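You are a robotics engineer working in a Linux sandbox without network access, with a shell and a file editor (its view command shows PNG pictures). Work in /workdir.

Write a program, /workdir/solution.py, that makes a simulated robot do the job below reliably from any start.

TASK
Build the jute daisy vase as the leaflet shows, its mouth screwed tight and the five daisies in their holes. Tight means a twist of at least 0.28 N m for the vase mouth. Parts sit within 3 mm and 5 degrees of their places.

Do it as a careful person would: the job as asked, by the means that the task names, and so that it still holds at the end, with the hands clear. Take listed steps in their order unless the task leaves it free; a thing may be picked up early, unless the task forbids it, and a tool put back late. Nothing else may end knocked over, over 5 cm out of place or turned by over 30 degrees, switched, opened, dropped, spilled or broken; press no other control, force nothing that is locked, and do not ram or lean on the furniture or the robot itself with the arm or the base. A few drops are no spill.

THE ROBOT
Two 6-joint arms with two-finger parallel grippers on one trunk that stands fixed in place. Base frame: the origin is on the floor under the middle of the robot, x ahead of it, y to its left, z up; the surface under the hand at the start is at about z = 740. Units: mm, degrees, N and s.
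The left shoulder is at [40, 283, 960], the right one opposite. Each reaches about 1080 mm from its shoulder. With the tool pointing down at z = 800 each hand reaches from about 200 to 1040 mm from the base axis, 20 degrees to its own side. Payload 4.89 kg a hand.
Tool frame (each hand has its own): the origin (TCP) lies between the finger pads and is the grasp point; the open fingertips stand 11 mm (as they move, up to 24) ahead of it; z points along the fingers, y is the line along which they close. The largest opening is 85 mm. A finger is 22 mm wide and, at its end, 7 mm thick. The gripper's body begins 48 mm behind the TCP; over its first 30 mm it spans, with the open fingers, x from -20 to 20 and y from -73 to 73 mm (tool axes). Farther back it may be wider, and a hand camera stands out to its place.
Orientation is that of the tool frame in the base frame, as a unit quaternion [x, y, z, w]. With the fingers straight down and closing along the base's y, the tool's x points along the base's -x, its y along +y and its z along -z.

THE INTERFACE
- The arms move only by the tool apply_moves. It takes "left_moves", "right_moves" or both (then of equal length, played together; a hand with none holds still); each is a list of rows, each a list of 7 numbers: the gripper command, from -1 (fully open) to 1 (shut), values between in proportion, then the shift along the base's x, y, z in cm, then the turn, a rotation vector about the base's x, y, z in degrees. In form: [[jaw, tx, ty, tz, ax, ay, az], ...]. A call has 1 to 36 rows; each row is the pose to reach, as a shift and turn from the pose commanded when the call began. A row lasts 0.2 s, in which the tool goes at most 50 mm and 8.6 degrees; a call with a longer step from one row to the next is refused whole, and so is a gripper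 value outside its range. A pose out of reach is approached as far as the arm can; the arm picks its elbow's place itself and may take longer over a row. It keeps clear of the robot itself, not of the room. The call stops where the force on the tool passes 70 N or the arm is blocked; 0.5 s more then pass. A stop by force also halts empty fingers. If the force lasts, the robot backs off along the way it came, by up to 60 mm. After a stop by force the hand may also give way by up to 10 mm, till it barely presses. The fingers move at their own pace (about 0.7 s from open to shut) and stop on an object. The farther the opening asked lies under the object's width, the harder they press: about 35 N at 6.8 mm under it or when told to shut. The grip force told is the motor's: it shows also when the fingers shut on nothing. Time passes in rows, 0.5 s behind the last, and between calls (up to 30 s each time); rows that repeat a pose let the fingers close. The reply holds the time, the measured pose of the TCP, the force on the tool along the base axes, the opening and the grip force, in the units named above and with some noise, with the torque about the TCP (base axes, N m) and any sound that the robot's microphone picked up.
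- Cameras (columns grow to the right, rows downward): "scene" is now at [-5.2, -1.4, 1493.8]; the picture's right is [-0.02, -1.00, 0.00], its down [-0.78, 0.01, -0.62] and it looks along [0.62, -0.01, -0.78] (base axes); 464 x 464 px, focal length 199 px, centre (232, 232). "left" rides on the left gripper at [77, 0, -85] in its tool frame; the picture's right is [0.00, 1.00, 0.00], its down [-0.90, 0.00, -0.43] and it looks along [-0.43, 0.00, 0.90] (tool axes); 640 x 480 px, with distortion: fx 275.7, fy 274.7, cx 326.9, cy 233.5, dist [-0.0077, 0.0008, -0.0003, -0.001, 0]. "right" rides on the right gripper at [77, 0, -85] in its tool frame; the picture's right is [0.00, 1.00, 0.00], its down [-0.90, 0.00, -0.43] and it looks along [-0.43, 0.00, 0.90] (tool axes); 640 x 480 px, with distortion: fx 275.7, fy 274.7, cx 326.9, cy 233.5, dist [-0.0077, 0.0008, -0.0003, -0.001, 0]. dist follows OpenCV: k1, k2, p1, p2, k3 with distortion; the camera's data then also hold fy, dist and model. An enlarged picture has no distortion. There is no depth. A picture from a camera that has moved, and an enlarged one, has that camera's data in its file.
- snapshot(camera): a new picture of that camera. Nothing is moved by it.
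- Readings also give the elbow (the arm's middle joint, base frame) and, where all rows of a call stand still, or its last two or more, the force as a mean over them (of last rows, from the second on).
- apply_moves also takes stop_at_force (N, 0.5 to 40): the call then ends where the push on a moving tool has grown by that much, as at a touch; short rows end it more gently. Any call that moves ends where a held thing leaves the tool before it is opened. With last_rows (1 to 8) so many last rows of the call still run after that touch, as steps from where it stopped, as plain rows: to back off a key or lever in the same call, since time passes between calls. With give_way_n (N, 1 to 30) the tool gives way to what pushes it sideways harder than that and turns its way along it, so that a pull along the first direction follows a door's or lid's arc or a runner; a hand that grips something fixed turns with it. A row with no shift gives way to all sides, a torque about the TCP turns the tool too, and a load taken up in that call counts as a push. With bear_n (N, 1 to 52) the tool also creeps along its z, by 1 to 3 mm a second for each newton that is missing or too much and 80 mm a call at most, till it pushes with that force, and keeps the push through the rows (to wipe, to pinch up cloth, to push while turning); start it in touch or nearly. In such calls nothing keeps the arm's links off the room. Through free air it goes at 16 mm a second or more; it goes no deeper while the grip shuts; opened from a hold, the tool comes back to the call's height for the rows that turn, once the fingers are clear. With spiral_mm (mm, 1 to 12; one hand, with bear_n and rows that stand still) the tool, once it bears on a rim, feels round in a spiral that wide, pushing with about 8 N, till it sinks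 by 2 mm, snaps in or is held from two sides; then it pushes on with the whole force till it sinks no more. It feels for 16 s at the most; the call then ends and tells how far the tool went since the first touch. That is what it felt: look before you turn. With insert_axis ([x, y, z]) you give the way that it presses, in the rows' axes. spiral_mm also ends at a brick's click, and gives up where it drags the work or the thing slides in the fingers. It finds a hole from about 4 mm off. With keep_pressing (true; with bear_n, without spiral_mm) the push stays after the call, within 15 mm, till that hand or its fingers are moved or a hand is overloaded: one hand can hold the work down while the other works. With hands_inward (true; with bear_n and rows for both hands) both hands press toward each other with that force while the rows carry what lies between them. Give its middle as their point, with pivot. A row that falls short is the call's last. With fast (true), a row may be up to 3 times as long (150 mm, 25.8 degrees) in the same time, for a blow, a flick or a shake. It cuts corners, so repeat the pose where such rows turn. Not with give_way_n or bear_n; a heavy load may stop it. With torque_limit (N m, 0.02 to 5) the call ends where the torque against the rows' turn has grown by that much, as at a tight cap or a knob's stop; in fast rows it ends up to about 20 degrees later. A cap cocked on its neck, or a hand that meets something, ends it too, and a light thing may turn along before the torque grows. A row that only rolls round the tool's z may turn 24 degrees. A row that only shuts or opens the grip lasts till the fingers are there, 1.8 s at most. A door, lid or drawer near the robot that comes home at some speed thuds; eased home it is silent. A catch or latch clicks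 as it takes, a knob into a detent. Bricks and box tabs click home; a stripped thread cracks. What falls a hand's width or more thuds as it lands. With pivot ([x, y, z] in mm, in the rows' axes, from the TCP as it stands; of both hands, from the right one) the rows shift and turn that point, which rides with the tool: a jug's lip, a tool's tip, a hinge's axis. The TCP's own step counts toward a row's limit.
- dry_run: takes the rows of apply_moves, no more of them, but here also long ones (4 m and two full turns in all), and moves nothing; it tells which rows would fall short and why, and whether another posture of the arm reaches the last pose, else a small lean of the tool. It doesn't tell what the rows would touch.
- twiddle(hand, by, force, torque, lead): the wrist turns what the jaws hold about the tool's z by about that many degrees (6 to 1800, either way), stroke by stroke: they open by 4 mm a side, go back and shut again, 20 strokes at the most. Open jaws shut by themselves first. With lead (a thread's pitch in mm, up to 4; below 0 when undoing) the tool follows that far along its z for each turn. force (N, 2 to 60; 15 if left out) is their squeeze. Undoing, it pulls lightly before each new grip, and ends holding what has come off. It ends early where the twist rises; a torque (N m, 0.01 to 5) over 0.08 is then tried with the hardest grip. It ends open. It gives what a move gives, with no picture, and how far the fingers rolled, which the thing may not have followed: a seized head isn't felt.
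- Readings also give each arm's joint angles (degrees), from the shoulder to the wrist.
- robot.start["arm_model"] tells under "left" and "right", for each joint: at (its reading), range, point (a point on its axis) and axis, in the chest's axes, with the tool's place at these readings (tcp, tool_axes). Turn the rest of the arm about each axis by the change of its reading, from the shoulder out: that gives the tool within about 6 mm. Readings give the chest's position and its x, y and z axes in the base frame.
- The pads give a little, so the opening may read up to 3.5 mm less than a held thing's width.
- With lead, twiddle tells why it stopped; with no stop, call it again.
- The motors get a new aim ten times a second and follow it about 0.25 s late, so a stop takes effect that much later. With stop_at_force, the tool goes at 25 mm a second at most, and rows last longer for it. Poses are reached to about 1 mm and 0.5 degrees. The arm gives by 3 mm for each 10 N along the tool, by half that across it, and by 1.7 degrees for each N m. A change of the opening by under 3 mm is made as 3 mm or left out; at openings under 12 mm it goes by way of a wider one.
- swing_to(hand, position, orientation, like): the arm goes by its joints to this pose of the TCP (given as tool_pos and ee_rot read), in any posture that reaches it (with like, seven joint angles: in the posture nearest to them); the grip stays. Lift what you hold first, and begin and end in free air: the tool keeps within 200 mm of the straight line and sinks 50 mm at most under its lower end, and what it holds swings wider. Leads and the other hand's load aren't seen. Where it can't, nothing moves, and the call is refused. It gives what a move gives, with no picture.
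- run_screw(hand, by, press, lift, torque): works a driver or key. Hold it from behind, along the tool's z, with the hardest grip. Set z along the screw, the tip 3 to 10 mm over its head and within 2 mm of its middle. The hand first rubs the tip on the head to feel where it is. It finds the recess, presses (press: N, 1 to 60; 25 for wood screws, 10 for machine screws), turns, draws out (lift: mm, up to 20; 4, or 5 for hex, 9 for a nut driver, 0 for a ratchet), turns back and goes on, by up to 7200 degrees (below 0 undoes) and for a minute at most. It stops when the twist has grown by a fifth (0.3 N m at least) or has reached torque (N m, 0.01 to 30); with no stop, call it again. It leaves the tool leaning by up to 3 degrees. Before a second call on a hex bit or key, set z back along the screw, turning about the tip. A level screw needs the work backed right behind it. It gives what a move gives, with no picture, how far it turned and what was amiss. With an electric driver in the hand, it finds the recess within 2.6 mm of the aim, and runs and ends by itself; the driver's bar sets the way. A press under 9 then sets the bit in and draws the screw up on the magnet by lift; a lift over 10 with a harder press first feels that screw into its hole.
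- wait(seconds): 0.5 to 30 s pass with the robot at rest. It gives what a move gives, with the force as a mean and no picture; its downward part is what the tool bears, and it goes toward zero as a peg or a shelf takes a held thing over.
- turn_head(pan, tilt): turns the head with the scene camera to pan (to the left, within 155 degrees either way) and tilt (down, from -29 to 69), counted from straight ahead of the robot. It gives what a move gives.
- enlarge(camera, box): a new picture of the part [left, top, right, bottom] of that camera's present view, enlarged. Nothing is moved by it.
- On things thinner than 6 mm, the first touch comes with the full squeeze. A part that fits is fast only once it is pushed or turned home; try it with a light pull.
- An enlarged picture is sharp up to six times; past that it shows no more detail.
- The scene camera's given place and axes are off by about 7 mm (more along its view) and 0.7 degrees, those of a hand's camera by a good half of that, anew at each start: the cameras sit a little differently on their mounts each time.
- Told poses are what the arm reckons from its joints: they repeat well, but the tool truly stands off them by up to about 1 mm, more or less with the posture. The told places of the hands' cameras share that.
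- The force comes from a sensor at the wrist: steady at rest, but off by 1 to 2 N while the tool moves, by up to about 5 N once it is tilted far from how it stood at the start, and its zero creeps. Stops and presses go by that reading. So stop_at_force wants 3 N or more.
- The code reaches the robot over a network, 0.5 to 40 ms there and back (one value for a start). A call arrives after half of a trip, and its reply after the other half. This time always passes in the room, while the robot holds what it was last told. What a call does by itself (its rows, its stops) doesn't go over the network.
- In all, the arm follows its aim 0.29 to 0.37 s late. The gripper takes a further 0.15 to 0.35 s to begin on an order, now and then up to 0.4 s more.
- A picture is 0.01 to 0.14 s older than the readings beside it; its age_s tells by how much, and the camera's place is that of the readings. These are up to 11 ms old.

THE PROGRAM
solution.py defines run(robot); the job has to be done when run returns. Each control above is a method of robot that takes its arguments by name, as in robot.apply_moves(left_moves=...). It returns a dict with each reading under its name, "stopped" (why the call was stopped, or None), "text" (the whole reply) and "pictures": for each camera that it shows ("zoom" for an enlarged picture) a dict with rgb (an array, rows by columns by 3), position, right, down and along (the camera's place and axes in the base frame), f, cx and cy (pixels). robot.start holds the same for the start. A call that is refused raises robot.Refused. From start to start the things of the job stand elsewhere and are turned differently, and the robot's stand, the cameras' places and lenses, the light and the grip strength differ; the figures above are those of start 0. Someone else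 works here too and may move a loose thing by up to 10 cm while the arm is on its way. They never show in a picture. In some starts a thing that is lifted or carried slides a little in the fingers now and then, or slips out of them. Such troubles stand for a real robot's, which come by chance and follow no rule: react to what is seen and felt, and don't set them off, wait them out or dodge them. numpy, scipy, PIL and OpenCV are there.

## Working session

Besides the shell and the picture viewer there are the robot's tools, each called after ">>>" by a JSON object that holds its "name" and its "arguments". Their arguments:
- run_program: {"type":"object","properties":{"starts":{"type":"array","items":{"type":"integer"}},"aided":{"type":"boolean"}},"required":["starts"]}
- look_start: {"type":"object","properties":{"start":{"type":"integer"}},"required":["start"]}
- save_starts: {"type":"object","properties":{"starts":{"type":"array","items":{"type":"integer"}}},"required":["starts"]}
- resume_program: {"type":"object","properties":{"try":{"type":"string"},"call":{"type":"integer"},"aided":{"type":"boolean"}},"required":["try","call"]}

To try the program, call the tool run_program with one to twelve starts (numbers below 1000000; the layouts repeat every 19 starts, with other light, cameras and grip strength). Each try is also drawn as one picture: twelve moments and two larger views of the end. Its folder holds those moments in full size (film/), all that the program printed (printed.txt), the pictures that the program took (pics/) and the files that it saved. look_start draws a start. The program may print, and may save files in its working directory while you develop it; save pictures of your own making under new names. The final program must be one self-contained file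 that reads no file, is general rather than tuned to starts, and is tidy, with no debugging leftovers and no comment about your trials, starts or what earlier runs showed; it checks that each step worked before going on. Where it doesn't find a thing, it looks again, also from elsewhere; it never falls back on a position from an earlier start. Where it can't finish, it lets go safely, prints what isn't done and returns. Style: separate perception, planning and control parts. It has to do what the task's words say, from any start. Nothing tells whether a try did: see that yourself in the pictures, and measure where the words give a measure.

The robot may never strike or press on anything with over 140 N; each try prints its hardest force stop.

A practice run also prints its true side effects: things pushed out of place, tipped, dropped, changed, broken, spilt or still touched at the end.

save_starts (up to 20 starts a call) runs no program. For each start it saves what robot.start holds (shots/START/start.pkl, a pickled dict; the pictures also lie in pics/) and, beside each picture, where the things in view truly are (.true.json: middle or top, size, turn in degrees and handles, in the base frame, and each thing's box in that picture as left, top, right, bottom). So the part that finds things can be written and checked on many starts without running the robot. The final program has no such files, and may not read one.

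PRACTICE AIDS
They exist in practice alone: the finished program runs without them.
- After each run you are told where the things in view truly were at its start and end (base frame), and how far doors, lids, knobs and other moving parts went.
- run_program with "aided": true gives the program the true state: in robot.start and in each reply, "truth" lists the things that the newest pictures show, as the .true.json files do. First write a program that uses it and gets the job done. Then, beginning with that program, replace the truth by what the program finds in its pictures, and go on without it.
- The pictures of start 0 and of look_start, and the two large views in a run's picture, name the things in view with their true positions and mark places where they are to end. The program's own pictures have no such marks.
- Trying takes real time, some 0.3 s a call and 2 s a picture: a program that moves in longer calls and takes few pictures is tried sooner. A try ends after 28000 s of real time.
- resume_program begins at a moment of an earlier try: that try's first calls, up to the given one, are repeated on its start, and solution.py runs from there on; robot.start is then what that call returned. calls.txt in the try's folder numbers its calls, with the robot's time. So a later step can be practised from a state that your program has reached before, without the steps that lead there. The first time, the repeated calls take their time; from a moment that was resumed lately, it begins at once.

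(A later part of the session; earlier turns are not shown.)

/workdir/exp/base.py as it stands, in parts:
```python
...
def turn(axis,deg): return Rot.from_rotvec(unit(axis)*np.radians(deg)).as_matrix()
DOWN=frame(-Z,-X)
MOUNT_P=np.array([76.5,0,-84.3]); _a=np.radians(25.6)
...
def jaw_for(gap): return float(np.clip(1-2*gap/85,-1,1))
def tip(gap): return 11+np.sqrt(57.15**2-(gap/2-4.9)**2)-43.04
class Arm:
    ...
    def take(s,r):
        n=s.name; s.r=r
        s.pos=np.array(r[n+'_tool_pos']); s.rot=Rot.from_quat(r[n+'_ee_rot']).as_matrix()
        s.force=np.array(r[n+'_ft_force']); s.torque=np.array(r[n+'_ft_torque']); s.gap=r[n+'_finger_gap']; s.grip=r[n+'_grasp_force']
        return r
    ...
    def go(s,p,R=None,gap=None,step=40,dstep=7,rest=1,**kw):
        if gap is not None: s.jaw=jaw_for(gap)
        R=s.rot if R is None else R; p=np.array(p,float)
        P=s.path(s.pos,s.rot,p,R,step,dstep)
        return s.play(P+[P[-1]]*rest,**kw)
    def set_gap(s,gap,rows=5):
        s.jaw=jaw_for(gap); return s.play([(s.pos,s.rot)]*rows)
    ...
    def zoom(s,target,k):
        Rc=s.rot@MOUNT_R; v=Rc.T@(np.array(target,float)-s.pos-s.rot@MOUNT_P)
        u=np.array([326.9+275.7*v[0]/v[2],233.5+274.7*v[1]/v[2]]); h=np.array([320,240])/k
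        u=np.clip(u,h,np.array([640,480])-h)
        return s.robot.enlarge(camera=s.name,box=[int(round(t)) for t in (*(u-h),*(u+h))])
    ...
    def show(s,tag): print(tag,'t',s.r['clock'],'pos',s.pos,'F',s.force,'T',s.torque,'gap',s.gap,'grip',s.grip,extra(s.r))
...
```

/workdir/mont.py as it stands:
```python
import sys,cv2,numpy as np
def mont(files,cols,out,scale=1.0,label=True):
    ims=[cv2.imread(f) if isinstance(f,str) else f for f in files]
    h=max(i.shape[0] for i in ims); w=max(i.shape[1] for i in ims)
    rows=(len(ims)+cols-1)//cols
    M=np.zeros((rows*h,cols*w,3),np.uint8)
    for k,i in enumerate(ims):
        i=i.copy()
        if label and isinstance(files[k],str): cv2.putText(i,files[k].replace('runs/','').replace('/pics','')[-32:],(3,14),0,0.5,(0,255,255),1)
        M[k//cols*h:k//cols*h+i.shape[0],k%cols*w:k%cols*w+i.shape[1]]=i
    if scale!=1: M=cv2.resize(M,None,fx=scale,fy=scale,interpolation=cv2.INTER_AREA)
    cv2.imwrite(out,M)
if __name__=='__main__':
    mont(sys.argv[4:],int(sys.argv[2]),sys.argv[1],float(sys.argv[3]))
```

View /workdir/m1.png

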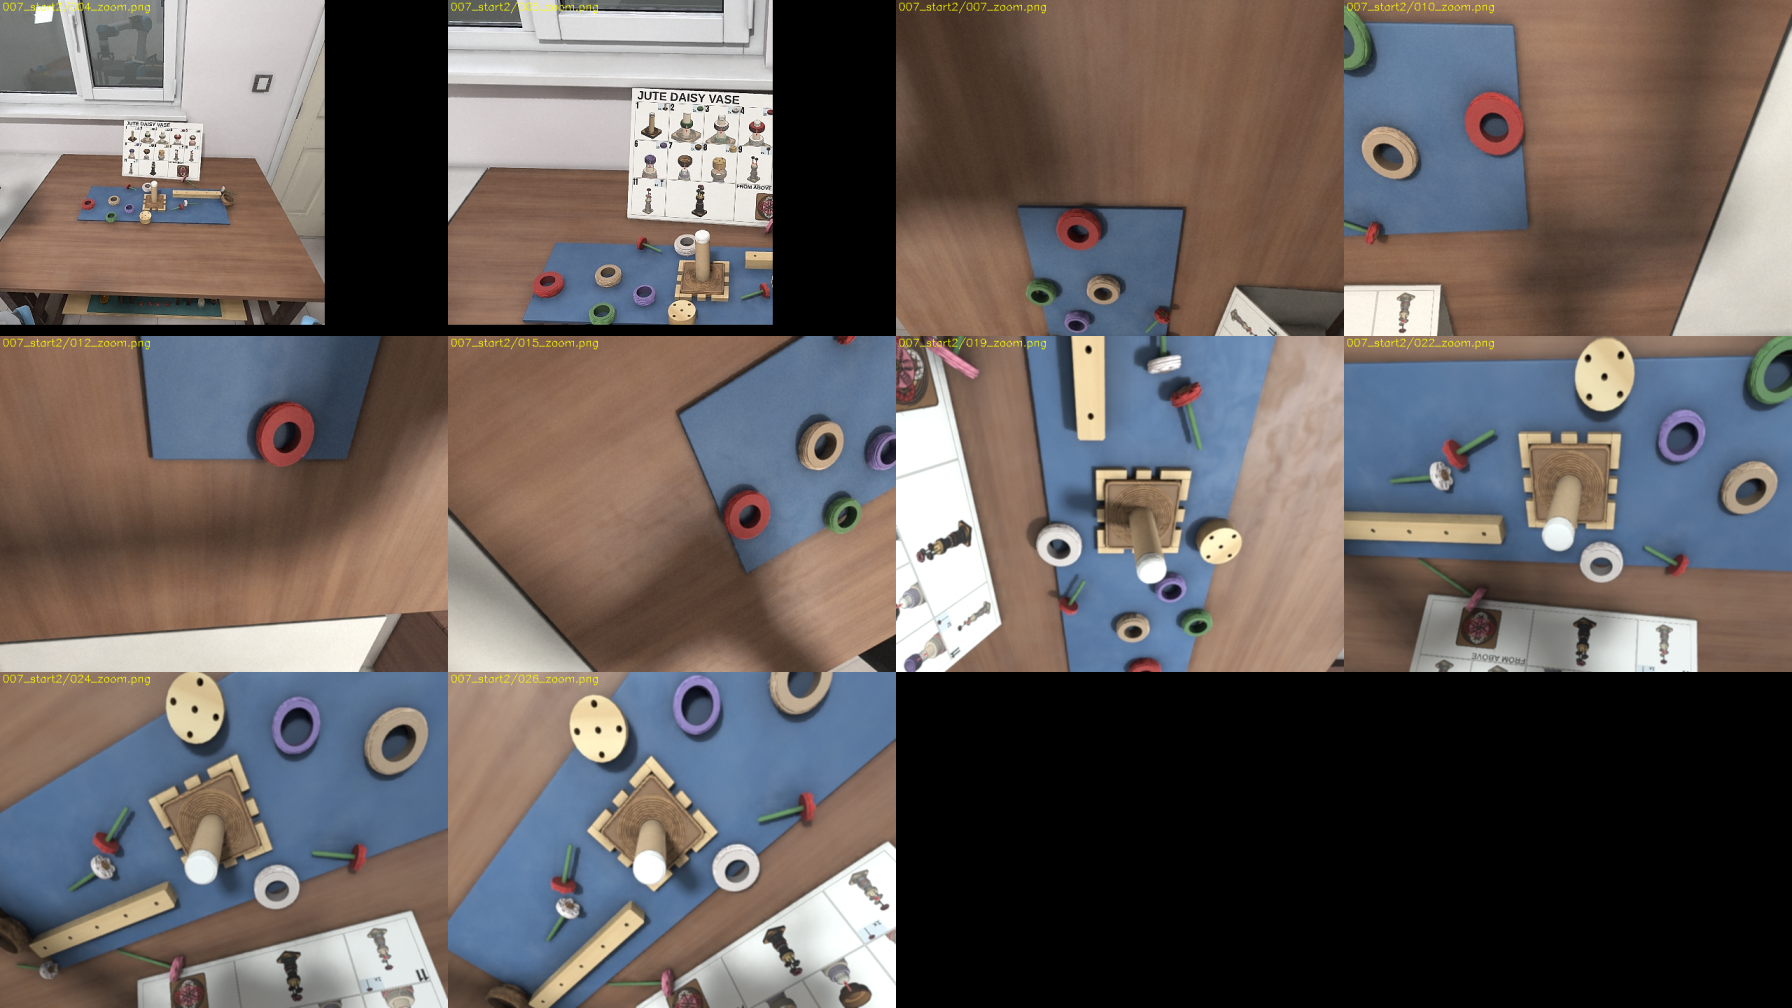

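```bash
cd /workdir; cat > exp/e3.py <<'E'
def tell(robot,names):
    r=robot.snapshot(camera='scene')
    for t in r['truth']:
        if any(t['name'].startswith(n) for n in names): print('   truth',t['name'],t['centre'],t['yaw'],t['tilt'],{k:v for k,v in t.items() if k not in('name','centre','yaw','tilt','size','box','foot_top_z')})
def run(robot):
    L,Rr=Arm(robot,'left'),Arm(robot,'right')
    Rr.go([450,-560,1080],DOWN)
    T={t['name'].split()[0]:t for t in robot.start['truth']}
    B=np.array([675,55,0.])
    for i,n in enumerate(('green','cream','red','beige','purple')):
        c=np.array(T[n]['centre']); d=T[n]['size'][0]
        L.go([c[0],c[1],930],DOWN,gap=d+16,rest=0); L.go([c[0],c[1],753+tip(d)],step=25)
        L.set_gap(d-8); L.show('grip '+n); g=L.gap
        L.go([c[0],c[1],930],rest=0); L.go(B+[0,0,930],rest=0);  L.go(B+[0,0,875+tip(d)+4+5])
        L.go(B+[0,0,max(833,763+19*i+tip(d)+4-3)],stop_at_force=5,step=5); L.show('down')
        L.set_gap(d+12); L.show('open'); L.go(B+[0,0,930],rest=0)
    tell(robot,['green','cream','red','beige','purple','vase'])
    c=np.array([579,-42,764.]); d=60
    L.go([c[0],c[1],930],DOWN,gap=d+16,rest=0); L.go([c[0],c[1],764+tip(d)],step=25)
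    L.set_gap(d-8); L.show('grip mouth')
    L.go([c[0],c[1],940],rest=0); L.go(B+[0,0,940],rest=0);  L.go(B+[0,0,875+tip(d)+15+5])
    L.go(B+[0,0,875+tip(d)+15-20],stop_at_force=5,step=2); L.show('down'); tell(robot,['vase m'])
    for k in range(6):
        L.jaw=jaw_for(52)
        L.go(L.pos,turn(-Z,60 if k<2 else -60 if k==2 else 60)@L.rot,bear_n=5,torque_limit=0.4); L.show('turn'); tell(robot,['vase m'])
        if k==2: break
E
cat exp/base.py exp/e3.py > solution.py
```

```text
(no output)
```

>>> {"name": "run_program", "arguments": {"starts": [0], "aided": true}}

```text
start 0: the program ran to its end; ended at 101 s after 61 calls; force stops 0; side effects: vs mouth is still touched; picture: runs/008_start0/film.png
truly, at the start (base frame, mm): green wound ring middle [570.0, 66.0, 758.0], turned -9.0 degrees; cream wound ring middle [702.0, 185.0, 758.0], turned 89.0 degrees; red wound ring middle [595.0, 287.0, 758.0], turned -134.0 degrees; beige wound ring middle [769.0, 263.0, 758.0], turned -133.0 degrees; purple wound ring middle [750.0, 343.0, 758.0], turned -89.0 degrees; five-hole stem block middle [570.0, -192.0, 762.0], turned -164.0 degrees; short twine daisy middle [743.0, -329.0, 749.0], turned 133.0 degrees; short twine daisy middle [771.0, 28.0, 764.0], turned -154.0 degrees; middling twine daisy middle [764.0, -63.0, 788.0], turned -104.0 degrees; middling twine daisy middle [697.0, -205.0, 758.0], turned 3.0 degrees; tall twine daisy middle [729.0, -146.0, 803.0], turned -90.0 degrees; vase mouth middle [579.0, -42.0, 764.0], turned 10.0 degrees; vase foot middle [675.0, 55.0, 812.0], turned -90.0 degrees; project board middle [675.0, 55.0, 756.0], turned -90.0 degrees; light switch rocker middle [1085.0, -470.0, 1193.0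], turned to 7.0 degrees (shut -7.0, open 7.0)
truly, at the end (base frame, mm): green wound ring middle [675.0, 55.0, 774.0], turned -13.0 degrees; cream wound ring middle [675.0, 54.0, 793.0], turned 86.0 degrees; red wound ring middle [675.0, 54.0, 812.0], turned -136.0 degrees; beige wound ring middle [675.0, 55.0, 831.0], turned -136.0 degrees; purple wound ring middle [675.0, 54.0, 850.0], turned -89.0 degrees; five-hole stem block middle [570.0, -192.0, 762.0], turned -164.0 degrees; short twine daisy middle [743.0, -329.0, 749.0], turned 133.0 degrees; short twine daisy middle [771.0, 28.0, 764.0], turned -154.0 degrees; middling twine daisy middle [764.0, -63.0, 788.0], turned -104.0 degrees; middling twine daisy middle [697.0, -205.0, 758.0], turned 3.0 degrees; tall twine daisy middle [729.0, -145.0, 803.0], turned -90.0 degrees; vase mouth middle [675.0, 54.0, 883.0], turned -50.0 degrees; vase foot middle [675.0, 54.0, 812.0], turned -90.0 degrees; project board middle [675.0, 55.0, 756.0], turned -90.0 degrees; vase leaflet middle [942.0, 172.0, 873.0], turned -94.0 degrees
truly, parts that move: light switch rocker turns from -7 (shut) to 7 (open) degrees: 7 at the start, 7 to 7 on the way, 7 at the end
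the row's line, as far along as the tool got
down t 61.1 pos [675.3  55.2 896.4] F [ 0.3  0.4 -1.2] T [-0.06  0.03  0.  ] gap 49.7 grip 20.0 stopped in row 4 (left hand): the force on the tool changed by as much as was asked; the commanded pose now lies on the row's line, as far along as the tool got
open t 63.2 pos [675.2  55.1 896.5] F [ 0.3  0.2 -1.1] T [-0.03  0.05  0.  ] gap 64.1 grip 0.1 
grip purple t 70.9 pos [749.8 343.3 776.2] F [-0.8  0.1  3.1] T [-0.05 -0.08  0.02] gap 37.7 grip 8.9 
  stopped: stopped in row 4 (left hand): the force on the tool changed by as much as was asked; the commanded pose now lies on the row's line, as far along as the tool got
down t 77.3 pos [675.4  54.6 898.1] F [-0.5  0.  -1.1] T [ 0.   -0.06  0.  ] gap 42.0 grip 22.1 stopped in row 4 (left hand): the force on the tool changed by as much as was asked; the commanded pose now lies on the row's line, as far along as the tool got
open t 79.4 pos [675.4  54.6 898.1] F [-0.7  0.  -1. ] T [ 0.01 -0.08  0.  ] gap 55.2 grip 0.1 
   truth green wound ring [675.0, 55.0, 774.0] -13.0 0 {}
   truth cream wound ring [675.0, 55.0, 793.0] 86.0 0 {}
   truth red wound ring [675.0, 55.0, 812.0] -136.0 0 {}
   truth beige wound ring [675.0, 55.0, 831.0] -136.0 0 {}
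   truth purple wound ring [674.0, 55.0, 850.0] -89.0 0 {}
   truth vase mouth [579.0, -42.0, 764.0] 10.0 0 {}
   truth vase foot [675.0, 55.0, 812.0] -90.0 0 {}
   truth vase leaflet [942.0, 172.0, 873.0] -94.0 0 {}
grip mouth t 86.3 pos [579.  -40.9 783. ] F [ 0.5  0.8 -0.3] T [-0.1   0.05  0.01] gap 58.8 grip 30.5 
  stopped: stopped in row 8 (left hand): the force on the tool changed by as much as was asked; the commanded pose now lies on the row's line, as far along as the tool got
down t 92.6 pos [675.6  54.7 902.9] F [-0.1 -0.9  0.1] T [ 0.09 -0.02  0.02] gap 58.8 grip 30.4 stopped in row 8 (left hand): the force on the tool changed by as much as was asked; the commanded pose now lies on the row's line, as far along as the tool got
   truth vase mouth [675.0, 55.0, 884.0] 10.0 0 {}
turn t 95.4 pos [675.4  54.4 902.4] F [1.  0.  5.2] T [0.04 0.04 0.05] gap 58.8 grip 30.4 
   truth vase mouth [675.0, 54.0, 883.0] -50.0 0 {}
turn t 98.1 pos [675.7  54.5 901.9] F [-1.8  0.6  5.8] T [ 0.02 -0.15  0.05] gap 58.8 grip 30.2 
   truth vase mouth [676.0, 54.0, 883.0] -110.0 0 {}
turn t 100.8 pos [675.5  54.4 902.4] F [-1.5 -0.3  3.8] T [ 0.11  0.01 -0.05] gap 58.8 grip 30.8 
   truth vase mouth [675.0, 54.0, 883.0] -50.0 0 {}
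```

```bash
cd /workdir; D=$(ls -d runs/* | tail -1); cut -c1-400 $D/printed.txt; tail -12 $D/calls.txt
```

```text
grip green t 8.9 pos [570.5  66.  775.3] F [0.3 0.7 0.6] T [-0.07  0.07  0.01] gap 41.3 grip 8.3 
  stopped: stopped in row 4 (left hand): the force on the tool changed by as much as was asked; the commanded pose now lies on the row's line, as far along as the tool got
down t 14.2 pos [675.1  55.  896.8] F [-0.1  0.9 -1.3] T [-0.14  0.    0.01] gap 45.1 grip 20.1 stopped in row 4 (left hand): the force on the tool changed by as much as was asked; the commanded pose now lies on the row's line, as far along as the tool got
open t 16.3 pos [674.9  55.  897.1] F [-0.1  0.8 -0.9] T [-0.12  0.01  0.01] gap 59.3 grip 0.0 heard: thud
grip cream t 23.4 pos [701.5 184.8 773.7] F [ 0.  -0.1  0.9] T [0.02 0.01 0.01] gap 49.7 grip 9.0 
  stopped: stopped in row 4 (left hand): the force on the tool changed by as much as was asked; the commanded pose now lies on the row's line, as far along as the tool got
down t 29.6 pos [675.9  55.4 895.8] F [-0.1  0.4 -0.7] T [-0.06 -0.01  0.01] gap 53.5 grip 23.4 stopped in row 4 (left hand): the force on the tool changed by as much as was asked; the commanded pose now lies on the row's line, as far along as the tool got
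open t 31.7 pos [675.9  55.4 895.8] F [-0.1  0.3 -0.8] T [-0.05 -0.02  0.01] gap 67.7 grip 0.0 
grip red t 39.2 pos [595.6 286.9 772.9] F [0.2 0.4 0.8] T [-0.05  0.03  0.02] gap 52.8 grip 6.4 
  stopped: stopped in row 5 (left hand): the force on the tool changed by as much as was asked; the commanded pose now lies on the row's line, as far along as the tool got
down t 45.7 pos [675.8  55.3 893.5] F [ 0.8  0.4 -0.8] T [-0.03  0.11  0.01] gap 56.4 grip 18.5 stopped in row 5 (left hand): the force on the tool changed by as much as was asked; the commanded pose now lies on the row's line, as far along as the tool got
open t 47.8 pos [675.6  55.2 893.7] F [ 0.4  0.3 -0.3] T [-0.03  0.07  0.  ] gap 70.8 grip 0.1 
grip beige t 55.1 pos [768.7 262.5 774.7] F [-0.2  0.5  1.9] T [-0.01 -0.03  0.02] gap 46.1 grip 6.8 
  stopped: stopped in row 4 (left hand): the force on the tool changed by as much as was asked; the commanded pose now lies on the row's line, as far along as the tool got
down t 61.1 pos [675.3  55.2 896.4] F [ 0.3  0.4 -1.2] T [-0.06  0.03  0.  ] gap 49.7 grip 20.0 stopped in row 4 (left hand): the force on the tool changed by as much as was asked; the commanded pose now lies on the row's line, as far along as the tool got
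open t 63.2 pos [675.2  55.1 896.5] F [ 0.3  0.2 -1.1] T [-0.03  0.05  0.  ] gap 64.1 grip 0.1 
grip purple t 70.9 pos [749.8 343.3 776.2] F [-0.8  0.1  3.1] T [-0.05 -0.08  0.02] gap 37.7 grip 8.9 
  stopped: stopped in row 4 (left hand): the force on the tool changed by as much as was asked; the commanded pose now lies on the row's line, as far along as the tool got
down t 77.3 pos [675.4  54.6 898.1] F [-0.5  0.  -1.1] T [ 0.   -0.06  0.  ] gap 42.0 grip 22.1 stopped in row 4 (left hand): the force on the tool changed by as much as was asked; the commanded pose now lies on the row's line, as far along as the tool got
open t 79.4 pos [675.4  54.6 898.1] F [-0.7  0.  -1. ] T [ 0.01 -0.08  0.  ] gap 55.2 grip 0.1 
   truth green wound ring [675.0, 55.0, 774.0] -13.0 0 {}
   truth cream wound ring [675.0, 55.0, 793.0] 86.0 0 {}
   truth red wound ring [675.0, 55.0, 812.0] -136.0 0 {}
   truth beige wound ring [675.0, 55.0, 831.0] -136.0 0 {}
   truth purple wound ring [674.0, 55.0, 850.0] -89.0 0 {}
   truth vase mouth [579.0, -42.0, 764.0] 10.0 0 {}
   truth vase foot [675.0, 55.0, 812.0] -90.0 0 {}
   truth vase leaflet [942.0, 172.0, 873.0] -94.0 0 {}
grip mouth t 86.3 pos [579.  -40.9 783. ] F [ 0.5  0.8 -0.3] T [-0.1   0.05  0.01] gap 58.8 grip 30.5 
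  stopped: stopped in row 8 (left hand): the force on the tool changed by as much as was asked; the commanded pose now lies on the row's line, as far along as the tool got
down t 92.6 pos [675.6  54.7 902.9] F [-0.1 -0.9  0.1] T [ 0.09 -0.02  0.02] gap 58.8 grip 30.4 stopped in row 8 (left hand): the force on the tool changed by as much as was asked; the commanded pose now lies on the row's line, as far along as the tool got
   truth vase mouth [675.0, 55.0, 884.0] 10.0 0 {}
turn t 95.4 pos [675.4  54.4 902.4] F [1.  0.  5.2] T [0.04 0.04 0.05] gap 58.8 grip 30.4 
   truth vase mouth [675.0, 54.0, 883.0] -50.0 0 {}
turn t 98.1 pos [675.7  54.5 901.9] F [-1.8  0.6  5.8] T [ 0.02 -0.15  0.05] gap 58.8 grip 30.2 
   truth vase mouth [676.0, 54.0, 883.0] -110.0 0 {}
turn t 100.8 pos [675.5  54.4 902.4] F [-1.5 -0.3  3.8] T [ 0.11  0.01 -0.05] gap 58.8 grip 30.8 
   truth vase mouth [675.0, 54.0, 883.0] -50.0 0 {}
50 86.3 s apply_moves
51 87.8 s apply_moves
52 89.3 s apply_moves
53 90.4 s apply_moves
54 92.6 s apply_moves
55 92.6 s snapshot
56 95.4 s apply_moves
57 95.4 s snapshot
58 98.1 s apply_moves
59 98.1 s snapshot
60 100.8 s apply_moves
61 100.8 s snapshot
```

```bash
cd /workdir; cat > exp/e4.py <<'E'
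def tell(robot,names):
    r=robot.snapshot(camera='scene')
    for t in r['truth']:
        if any(t['name'].startswith(n) for n in names): print('   truth',t['name'],t['centre'],t['yaw'],t['tilt'])
def run(robot):
    L,Rr=Arm(robot,'left'),Arm(robot,'right')
    B=np.array([675,55,0.])
    L.take(robot.twiddle(hand='left',by=1500,force=20,torque=0.4,lead=3)); L.show('tw'); tell(robot,['vase m','vase f'])
    L.go(L.pos+[0,0,70],gap=80); L.go(B+[-40,0,990],DOWN); L.zoom(B+[0,0,890],2); L.go([450,450,1050],DOWN)
    c=np.array([570,-192,762.]); d=50; R=turn(Z,16)@DOWN
    Rr.go([c[0],c[1],930],R,gap=d+16,rest=0); Rr.go([c[0],c[1],764+tip(d)],step=25)
    Rr.set_gap(d-8); Rr.show('grip block'); Rr.set_gap(d-8); Rr.show('grip block')
    Rr.go([c[0],c[1],950],rest=0); Rr.go(B+[-55,0,950],DOWN); Rr.zoom(Rr.pos+[25,0,-30],2);  Rr.go(B+[0,0,890+tip(d)+15+5])
    Rr.go(B+[0,0,890+tip(d)+15-20],stop_at_force=5,step=2); Rr.show('down'); tell(robot,['five'])
    Rr.go(Rr.pos,bear_n=8,spiral_mm=3,rest=3); Rr.show('spiral'); tell(robot,['five'])
    Rr.set_gap(66); Rr.go(Rr.pos+[0,0,60]); tell(robot,['five','vase']); Rr.zoom(B+[0,0,900],2)
E
cat exp/base.py exp/e4.py > solution.py
```

```text
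(no output)
```

>>> {"name": "resume_program", "arguments": {"try": "008_start0", "call": 54, "aided": true}}

```text
start 0: the program ran to its end; ended at 198 s after 22 calls; force stops 0; side effects: none; picture: runs/009_start0/film.png
truly, at the start (base frame, mm): green wound ring middle [570.0, 66.0, 758.0], turned -9.0 degrees; cream wound ring middle [702.0, 185.0, 758.0], turned 89.0 degrees; red wound ring middle [595.0, 287.0, 758.0], turned -134.0 degrees; beige wound ring middle [769.0, 263.0, 758.0], turned -133.0 degrees; purple wound ring middle [750.0, 343.0, 758.0], turned -89.0 degrees; five-hole stem block middle [570.0, -192.0, 762.0], turned -164.0 degrees; short twine daisy middle [743.0, -329.0, 749.0], turned 133.0 degrees; short twine daisy middle [771.0, 28.0, 764.0], turned -154.0 degrees; middling twine daisy middle [764.0, -63.0, 788.0], turned -104.0 degrees; middling twine daisy middle [697.0, -205.0, 758.0], turned 3.0 degrees; tall twine daisy middle [729.0, -146.0, 803.0], turned -90.0 degrees; vase mouth middle [579.0, -42.0, 764.0], turned 10.0 degrees; vase foot middle [675.0, 55.0, 812.0], turned -90.0 degrees; project board middle [675.0, 55.0, 756.0], turned -90.0 degrees; light switch rocker middle [1085.0, -470.0, 1193.0], turned to 7.0 degrees (shut -7.0, open 7.0)
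truly, at the end (base frame, mm): green wound ring middle [675.0, 55.0, 774.0], turned -14.0 degrees; cream wound ring middle [675.0, 55.0, 793.0], turned 85.0 degrees; red wound ring middle [675.0, 55.0, 812.0], turned -137.0 degrees; beige wound ring middle [675.0, 55.0, 831.0], turned -137.0 degrees; purple wound ring middle [674.0, 55.0, 850.0], turned -90.0 degrees; five-hole stem block middle [675.0, 54.0, 889.0], turned -180.0 degrees; short twine daisy middle [743.0, -329.0, 749.0], turned 133.0 degrees; short twine daisy middle [771.0, 28.0, 764.0], turned -154.0 degrees; middling twine daisy middle [764.0, -63.0, 788.0], turned -104.0 degrees; middling twine daisy middle [697.0, -205.0, 758.0], turned 3.0 degrees; tall twine daisy middle [729.0, -145.0, 803.0], turned -90.0 degrees; vase mouth middle [675.0, 55.0, 875.0], turned 20.0 degrees; vase foot middle [675.0, 55.0, 812.0], turned -91.0 degrees; project board middle [675.0, 55.0, 756.0], turned -90.0 degrees; vase leaflet middle [942.0, 172.0, 873.0], turned -94.0 degrees
truly, parts that move: light switch rocker turns from -7 (shut) to 7 (open) degrees: 7 at the start, 7 to 7 on the way, 7 at the end
tw t 161.1 pos [675.1  54.9 895.4] F [ 0.4 -0.1 -0.3] T [0.   0.07 0.01] gap 73.2 grip 0.0 fingers rolled: 1070.0 | strokes: 7
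   truth vase mouth [675.0, 55.0, 875.0] 21.0 0
   truth vase foot [675.0, 55.0, 812.0] -91.0 0
grip block t 178.9 pos [ 569.8 -192.   786.2] F [-0.4  0.6 -0.3] T [-0.08 -0.04  0.03] gap 50.4 grip 33.6 
grip block t 180.6 pos [ 569.8 -192.   786.2] F [-0.5  0.6 -0.6] T [-0.1  -0.07  0.03] gap 50.4 grip 34.1 
  stopped: stopped in row 6 (right hand): the force on the tool changed by as much as was asked; the commanded pose now lies on the row's line, as far along as the tool got
down t 187.8 pos [675.3  54.9 927. ] F [0.  0.3 0.3] T [-0.1  -0.02  0.01] gap 50.4 grip 34.3 stopped in row 6 (right hand): the force on the tool changed by as much as was asked; the commanded pose now lies on the row's line, as far along as the tool got
   truth five-hole stem block [676.0, 54.0, 903.0] -180.0 1
  stopped: stopped in row 4 (right hand): it sank and bears again, or is held from two sides; the commanded pose is now the measured one
spiral t 194.6 pos [674.   54.7 913.1] F [ 0.  -0.2  1.7] T [-0.01 -0.1   0.02] gap 50.4 grip 34.5 the right tool went since the first touch: [-1.4, -0.2, -13.8] | stopped in row 4 (right hand): it sank and bears again, or is held from two sides; the commanded pose is now the measured one
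   truth five-hole stem block [674.0, 54.0, 889.0] -180.0 0
   truth five-hole stem block [675.0, 54.0, 889.0] -180.0 0
   truth vase mouth [675.0, 55.0, 875.0] 20.0 0
   truth vase foot [675.0, 55.0, 812.0] -91.0 0
   truth vase leaflet [942.0, 172.0, 873.0] -94.0 0
```

```bash
cd /workdir; D=$(ls -d runs/* | tail -1); head -8 $D/printed.txt | cut -c1-600 ; python3 mont.py m1.png 3 0.8 $D/pics/*zoom.png
```

```text
tw t 161.1 pos [675.1  54.9 895.4] F [ 0.4 -0.1 -0.3] T [0.   0.07 0.01] gap 73.2 grip 0.0 fingers rolled: 1070.0 | strokes: 7
   truth vase mouth [675.0, 55.0, 875.0] 21.0 0
   truth vase foot [675.0, 55.0, 812.0] -91.0 0
grip block t 178.9 pos [ 569.8 -192.   786.2] F [-0.4  0.6 -0.3] T [-0.08 -0.04  0.03] gap 50.4 grip 33.6 
grip block t 180.6 pos [ 569.8 -192.   786.2] F [-0.5  0.6 -0.6] T [-0.1  -0.07  0.03] gap 50.4 grip 34.1 
  stopped: stopped in row 6 (right hand): the force on the tool changed by as much as was asked; the commanded pose now lies on the row's line, as far along as the tool got
down t 187.8 pos [675.3  54.9 927. ] F [0.  0.3 0.3] T [-0.1  -0.02  0.01] gap 50.4 grip 34.3 stopped in row 6 (right hand): the force on the tool changed by as much as was asked; the commanded pose now lies on the row's line, as far along as the tool got
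   truth five-hole stem block [676.0, 54.0, 903.0] -180.0 1
```

View /workdir/m1.png

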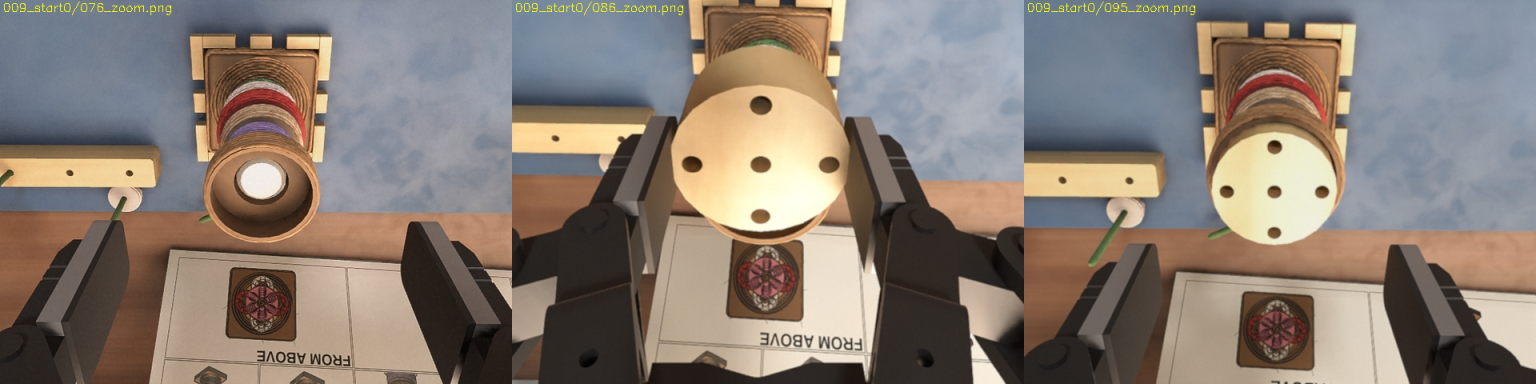

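```bash
cd /workdir
cat > src/10_head.py <<'E'
"""Builds the jute daisy vase: five rings, the screwed mouth, the stem block and five daisies.

Parts of this file: kit and geometry, perception, planning, control, and the job itself.
Lengths are in mm and angles in degrees; poses are in the base frame unless said otherwise.
"""
from dataclasses import dataclass, field, replace
from itertools import combinations, product

import cv2
import numpy as np
from scipy import ndimage
from scipy.optimize import least_squares
from scipy.spatial.transform import Rotation

E
cat > src/20_geometry.py <<'E'
# ======================================================================================
# Geometry
# ======================================================================================

X, Y, Z = np.eye(3)


def unit(v):
    v = np.asarray(v, float)
    return v / np.linalg.norm(v, axis=-1, keepdims=True)


def norm(v):
    return np.linalg.norm(v, axis=-1)


def angle_between(a, b):
    return np.degrees(np.arccos(np.clip(np.sum(unit(a) * unit(b), -1), -1, 1)))


def signed_angle(a, b, axis):
    return np.degrees(np.arctan2(np.cross(a, b) @ axis, a @ b - (a @ axis) * (b @ axis)))


def heading(degrees):
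    return np.array([np.cos(np.radians(degrees)), np.sin(np.radians(degrees)), 0.0])


def turn(axis, degrees):
    return cv2.Rodrigues(unit(axis) * np.radians(degrees))[0]


def turn_onto(a, b):
    """The least rotation that takes direction a to direction b."""
    axis = np.cross(a, b)
    return turn(axis, angle_between(a, b)) if norm(axis) > 1e-9 else np.eye(3)


def rotation_vector(rot):
    return np.degrees(Rotation.from_matrix(rot).as_rotvec())


def frame(z, x=None):
    """Axes with the given z, and with x as near to the given one as can be."""
    z = unit(z)
    x = np.asarray(x, float) if x is not None else X if abs(z[0]) < 0.8 else Y
    x = unit(x - z * (x @ z))
    return np.column_stack([x, np.cross(z, x), z])


def at_height(point, z):
    return np.array([point[0], point[1], z])


class Pose:
    """A rigid placement. Calling it takes points from its own frame to the outer one."""

    def __init__(self, pos=(0, 0, 0), rot=np.eye(3)):
        self.pos, self.rot = np.array(pos, float), np.array(rot, float)

    def __call__(self, points):
        return np.asarray(points, float) @ self.rot.T + self.pos

    def __matmul__(self, other):
        return Pose(self(other.pos), self.rot @ other.rot)

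    def local(self, points):
        return (np.asarray(points, float) - self.pos) @ self.rot

    def inverse(self):
        return Pose(-self.pos @ self.rot, self.rot.T)

    def shifted(self, by):
        return Pose(self.pos + by, self.rot)

    def turned(self, rot, about):
        return Pose(about + rot @ (self.pos - about), rot @ self.rot)

    @property
    def axis(self):
        return self.rot[:, 2]


def small_pose(v):
    """A pose from three shifts and three turns."""
    return Pose(v[:3], cv2.Rodrigues(np.radians(np.asarray(v[3:6], float)))[0])


E
cat > exp/ctl0.py <<'E'
DOWN=frame(-Z,-X)
MOUNT=Pose([76.5,0,-84.3],frame([-np.sin(np.radians(25.55)),0,np.cos(np.radians(25.55))],Y))
E
cat > exp/e2.py <<'E'
def survey_pose(cam,target,yaw):
    d=unit(np.array(target,float)-cam); R0=turn(Z,yaw)@DOWN
    v=R0@unit([-np.sin(np.radians(7)),0,np.cos(np.radians(7))])
    ax=np.cross(v,d); R=turn(ax,np.degrees(np.arcsin(np.linalg.norm(ax))))@R0
    return cam-R@MOUNT_P,R
def board(p):
    gx,gy=np.meshgrid(np.arange(350,1100,3.),np.arange(-700,700,3.),indexing='ij')
    v=(np.dstack([gx,gy,gx*0+749])-p['position'])@np.column_stack([p['right'],p['down'],p['along']])
    m=(v[...,:2]/v[...,2:]*p['f']+[p['cx'],p['cy']]).astype(np.float32)
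    im=cv2.remap(np.ascontiguousarray(p['rgb']),m[...,0],m[...,1],cv2.INTER_LINEAR).astype(float)
    k=(im[...,2]>im[...,0]*1.2).astype(np.float32)
    s=cv2.blur(cv2.blur(k,(220,73)),(9,9)); i=np.unravel_index(np.argmax(s),s.shape)
    return np.array([gx[i],gy[i],750])
def run(robot):
    arms=L,Rr=Arm(robot,'left'),Arm(robot,'right')
    for a in arms: a.go([450,a.side*520,1050],DOWN,rest=0,step=48)
    r=robot.enlarge(camera='scene',box=[92,92,372,372])
    T={}
    for t in r['truth']: T[t['name']+str(t['centre'])]=t
    B=board(r['pictures']['zoom']); print(B)
    p=r['pictures']['zoom']; v=np.array([B[0]+250,B[1]+40,870])-p['position']
    u=np.array([v@p['right'],v@p['down']])/(v@p['along'])*robot.start['pictures']['scene']['f']+232
    robot.enlarge(camera='scene',box=[int(u[0]-60),int(u[1]-60),int(u[0]+60),int(u[1]+60)])
    for a in arms:
        s=a.side
        for cam,aim,yaw in (((30,350),(15,240),-90),((-120,290),(5,260),0),((-120,50),(5,90),0),((30,40),(15,150),90)):
            p,R=survey_pose(B+[cam[0],s*cam[1],300],B+[aim[0],s*aim[1],0],-s*yaw*-1)
            a.go(p,R,rest=1,step=48,dstep=8.3); r=robot.enlarge(camera=a.name,box=[110,0,544,325])
            if np.linalg.norm(a.pos-p)>2: print('short',a.name,yaw,np.round(a.pos-p,1),a.r[a.name+'_joint angles'])
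            for t in r['truth']: T[t['name']+str(t['centre'])]=t
        if s>0: a.go([450,a.side*520,1050],a.rot,rest=0,step=48)
    pickle.dump(list(T.values()),open('truth.pkl','wb'))
E
cat exp/base.py exp/e2.py > solution.py
```

```text
(no output)
```

>>> {"name": "run_program", "arguments": {"starts": [0,2,3,5], "aided": true}}

```text
start 0: the program ran to its end; ended at 30 s after 21 calls; force stops 0; side effects: none; picture: runs/010_start0/film.png
truly, at the start (base frame, mm): green wound ring middle [570.0, 66.0, 758.0], turned -9.0 degrees; cream wound ring middle [702.0, 185.0, 758.0], turned 89.0 degrees; red wound ring middle [595.0, 287.0, 758.0], turned -134.0 degrees; beige wound ring middle [769.0, 263.0, 758.0], turned -133.0 degrees; purple wound ring middle [750.0, 343.0, 758.0], turned -89.0 degrees; five-hole stem block middle [570.0, -192.0, 762.0], turned -164.0 degrees; short twine daisy middle [743.0, -329.0, 749.0], turned 133.0 degrees; short twine daisy middle [771.0, 28.0, 764.0], turned -154.0 degrees; middling twine daisy middle [764.0, -63.0, 788.0], turned -104.0 degrees; middling twine daisy middle [697.0, -205.0, 758.0], turned 3.0 degrees; tall twine daisy middle [729.0, -146.0, 803.0], turned -90.0 degrees; vase mouth middle [579.0, -42.0, 764.0], turned 10.0 degrees; vase foot middle [675.0, 55.0, 812.0], turned -90.0 degrees; project board middle [675.0, 55.0, 756.0], turned -90.0 degrees; light switch rocker middle [1085.0, -470.0, 1193.0], turned to 7.0 degrees (shut -7.0, open 7.0)
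truly, at the end (base frame, mm): green wound ring middle [570.0, 66.0, 758.0], turned -9.0 degrees; cream wound ring middle [702.0, 185.0, 758.0], turned 89.0 degrees; red wound ring middle [595.0, 287.0, 758.0], turned -134.0 degrees; beige wound ring middle [769.0, 263.0, 758.0], turned -133.0 degrees; purple wound ring middle [750.0, 343.0, 758.0], turned -89.0 degrees; five-hole stem block middle [570.0, -192.0, 762.0], turned -164.0 degrees; short twine daisy middle [743.0, -329.0, 749.0], turned 133.0 degrees; short twine daisy middle [771.0, 28.0, 764.0], turned -154.0 degrees; middling twine daisy middle [764.0, -63.0, 788.0], turned -104.0 degrees; middling twine daisy middle [697.0, -205.0, 758.0], turned 3.0 degrees; tall twine daisy middle [729.0, -146.0, 803.0], turned -90.0 degrees; vase mouth middle [579.0, -42.0, 764.0], turned 10.0 degrees; vase foot middle [675.0, 55.0, 812.0], turned -90.0 degrees; project board middle [675.0, 55.0, 756.0], turned -90.0 degrees; vase leaflet middle [942.0, 172.0, 873.0], turned -94.0 degrees
truly, parts that move: light switch rocker turns from -7 (shut) to 7 (open) degrees: 7 at the start, 7 to 7 on the way, 7 at the end
[665.  38. 750.]

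start 2: the program ran to its end; ended at 32 s after 21 calls; force stops 0; side effects: none; picture: runs/010_start2/film.png
truly, at the start (base frame, mm): green wound ring middle [674.0, 236.0, 758.0], turned -16.0 degrees; cream wound ring middle [875.0, 95.0, 758.0], turned 83.0 degrees; red wound ring middle [747.0, 358.0, 758.0], turned -23.0 degrees; beige wound ring middle [775.0, 245.0, 758.0], turned -170.0 degrees; purple wound ring middle [725.0, 165.0, 758.0], turned -90.0 degrees; five-hole stem block middle [675.0, 88.0, 762.0], turned 49.0 degrees; short twine daisy middle [732.0, -45.0, 764.0], turned 26.0 degrees; short twine daisy middle [860.0, 172.0, 764.0], turned 151.0 degrees; middling twine daisy middle [770.0, -122.0, 758.0], turned -169.0 degrees; middling twine daisy middle [863.0, -312.0, 753.0], turned 166.0 degrees; tall twine daisy middle [921.0, -127.0, 752.0], turned -36.0 degrees; vase mouth middle [794.0, -285.0, 761.0], turned -2.0 degrees; vase foot middle [775.0, 55.0, 812.0], turned -90.0 degrees; project board middle [775.0, 55.0, 756.0], turned -90.0 degrees
truly, at the end (base frame, mm): green wound ring middle [674.0, 236.0, 758.0], turned -16.0 degrees; cream wound ring middle [875.0, 95.0, 758.0], turned 83.0 degrees; red wound ring middle [747.0, 358.0, 758.0], turned -23.0 degrees; beige wound ring middle [775.0, 245.0, 758.0], turned -170.0 degrees; purple wound ring middle [725.0, 165.0, 758.0], turned -90.0 degrees; five-hole stem block middle [675.0, 88.0, 762.0], turned 49.0 degrees; short twine daisy middle [732.0, -45.0, 764.0], turned 26.0 degrees; short twine daisy middle [860.0, 172.0, 764.0], turned 151.0 degrees; middling twine daisy middle [770.0, -122.0, 758.0], turned -169.0 degrees; middling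 twine daisy middle [863.0, -312.0, 753.0], turned 166.0 degrees; tall twine daisy middle [921.0, -127.0, 752.0], turned -36.0 degrees; vase mouth middle [794.0, -285.0, 761.0], turned -2.0 degrees; vase foot middle [775.0, 55.0, 812.0], turned -90.0 degrees; project board middle [775.0, 55.0, 756.0], turned -90.0 degrees; vase leaflet middle [1066.0, 29.0, 873.0], turned -94.0 degrees
[782.  65. 750.]

start 3: the program ran to its end; ended at 30 s after 21 calls; force stops 0; side effects: none; picture: runs/010_start3/film.png
truly, at the start (base frame, mm): green wound ring middle [524.0, 130.0, 758.0], turned 74.0 degrees; cream wound ring middle [608.0, -154.0, 758.0], turned 27.0 degrees; red wound ring middle [633.0, 239.0, 758.0], turned -136.0 degrees; beige wound ring middle [665.0, 155.0, 758.0], turned -90.0 degrees; purple wound ring middle [718.0, 228.0, 758.0], turned 87.0 degrees; five-hole stem block middle [616.0, -281.0, 762.0], turned -68.0 degrees; short twine daisy middle [543.0, -238.0, 764.0], turned 95.0 degrees; short twine daisy middle [768.0, -18.0, 749.0], turned -85.0 degrees; middling twine daisy middle [767.0, -90.0, 779.0], turned -102.0 degrees; middling twine daisy middle [709.0, -398.0, 749.0], turned 72.0 degrees; tall twine daisy middle [729.0, -94.0, 761.0], turned -171.0 degrees; vase mouth middle [619.0, -433.0, 755.0], turned -71.0 degrees; vase foot middle [625.0, -45.0, 812.0], turned -90.0 degrees; project board middle [625.0, -45.0, 756.0], turned -90.0 degrees
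truly, at the end (base frame, mm): green wound ring middle [524.0, 130.0, 758.0], turned 74.0 degrees; cream wound ring middle [608.0, -154.0, 758.0], turned 27.0 degrees; red wound ring middle [633.0, 239.0, 758.0], turned -136.0 degrees; beige wound ring middle [665.0, 155.0, 758.0], turned -90.0 degrees; purple wound ring middle [718.0, 228.0, 758.0], turned 87.0 degrees; five-hole stem block middle [616.0, -281.0, 762.0], turned -68.0 degrees; short twine daisy middle [543.0, -238.0, 764.0], turned 95.0 degrees; short twine daisy middle [768.0, -18.0, 749.0], turned -85.0 degrees; middling twine daisy middle [767.0, -90.0, 779.0], turned -102.0 degrees; middling twine daisy middle [709.0, -398.0, 749.0], turned 72.0 degrees; tall twine daisy middle [729.0, -94.0, 761.0], turned -171.0 degrees; vase mouth middle [619.0, -433.0, 755.0], turned -71.0 degrees; vase foot middle [625.0, -45.0, 812.0], turned -90.0 degrees; project board middle [625.0, -45.0, 756.0], turned -90.0 degrees; vase leaflet middle [899.0, -63.0, 873.0], turned -95.0 degrees
[620. -43. 750.]

start 5: the program ran to its end; ended at 31 s after 21 calls; force stops 0; side effects: none; picture: runs/010_start5/film.png
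truly, at the start (base frame, mm): green wound ring middle [734.0, 354.0, 758.0], turned -56.0 degrees; cream wound ring middle [866.0, 245.0, 758.0], turned 167.0 degrees; red wound ring middle [868.0, 388.0, 758.0], turned -5.0 degrees; purple wound ring middle [749.0, 212.0, 758.0], turned 171.0 degrees; five-hole stem block middle [897.0, -180.0, 759.0], turned 11.0 degrees; short twine daisy middle [671.0, 148.0, 764.0], turned 121.0 degrees; short twine daisy middle [797.0, -99.0, 764.0], turned -170.0 degrees; middling twine daisy middle [870.0, 54.0, 755.0], turned -99.0 degrees; middling twine daisy middle [796.0, -271.0, 749.0], turned 31.0 degrees; tall twine daisy middle [913.0, -92.0, 752.0], turned -38.0 degrees; vase mouth middle [666.0, 17.0, 764.0], turned 63.0 degrees
truly, at the end (base frame, mm): green wound ring middle [734.0, 354.0, 758.0], turned -56.0 degrees; cream wound ring middle [866.0, 245.0, 758.0], turned 167.0 degrees; red wound ring middle [868.0, 388.0, 758.0], turned -5.0 degrees; beige wound ring middle [867.0, 122.0, 758.0], turned 41.0 degrees; purple wound ring middle [749.0, 212.0, 758.0], turned 171.0 degrees; five-hole stem block middle [897.0, -180.0, 759.0], turned 11.0 degrees; short twine daisy middle [671.0, 148.0, 764.0], turned 121.0 degrees; short twine daisy middle [797.0, -99.0, 764.0], turned -170.0 degrees; middling twine daisy middle [870.0, 54.0, 755.0], turned -99.0 degrees; middling twine daisy middle [796.0, -271.0, 749.0], turned 31.0 degrees; tall twine daisy middle [913.0, -92.0, 752.0], turned -38.0 degrees; vase mouth middle [666.0, 17.0, 764.0], turned 63.0 degrees; vase foot middle [775.0, 105.0, 812.0], turned -90.0 degrees; project board middle [775.0, 105.0, 756.0], turned -90.0 degrees; vase leaflet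 middle [1056.0, 41.0, 873.0], turned -94.0 degrees
[788. 113. 750.]
short right 90 [-6.   5.6 -0.1] [22.6, 68.3, 0.0, 4.7, 67.5, 101.4, 105.1]
```

```bash
cd /workdir; D=$(ls -d runs/* | tail -1); ls -ld --time-style=full-iso $(ls -d runs/* | tail -4); python3 mont.py m1.png 4 0.7 $(ls $D/pics/*zoom.png | tail -8)
```

```text
drwxr-xr-x 4 agent agent 4096 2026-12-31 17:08:18.233188742 +0000 runs/010_start0
drwxr-xr-x 4 agent agent 4096 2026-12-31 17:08:17.525188712 +0000 runs/010_start2
drwxr-xr-x 4 agent agent 4096 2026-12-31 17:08:17.677188719 +0000 runs/010_start3
drwxr-xr-x 4 agent agent 4096 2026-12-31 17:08:18.625188759 +0000 runs/010_start5
```

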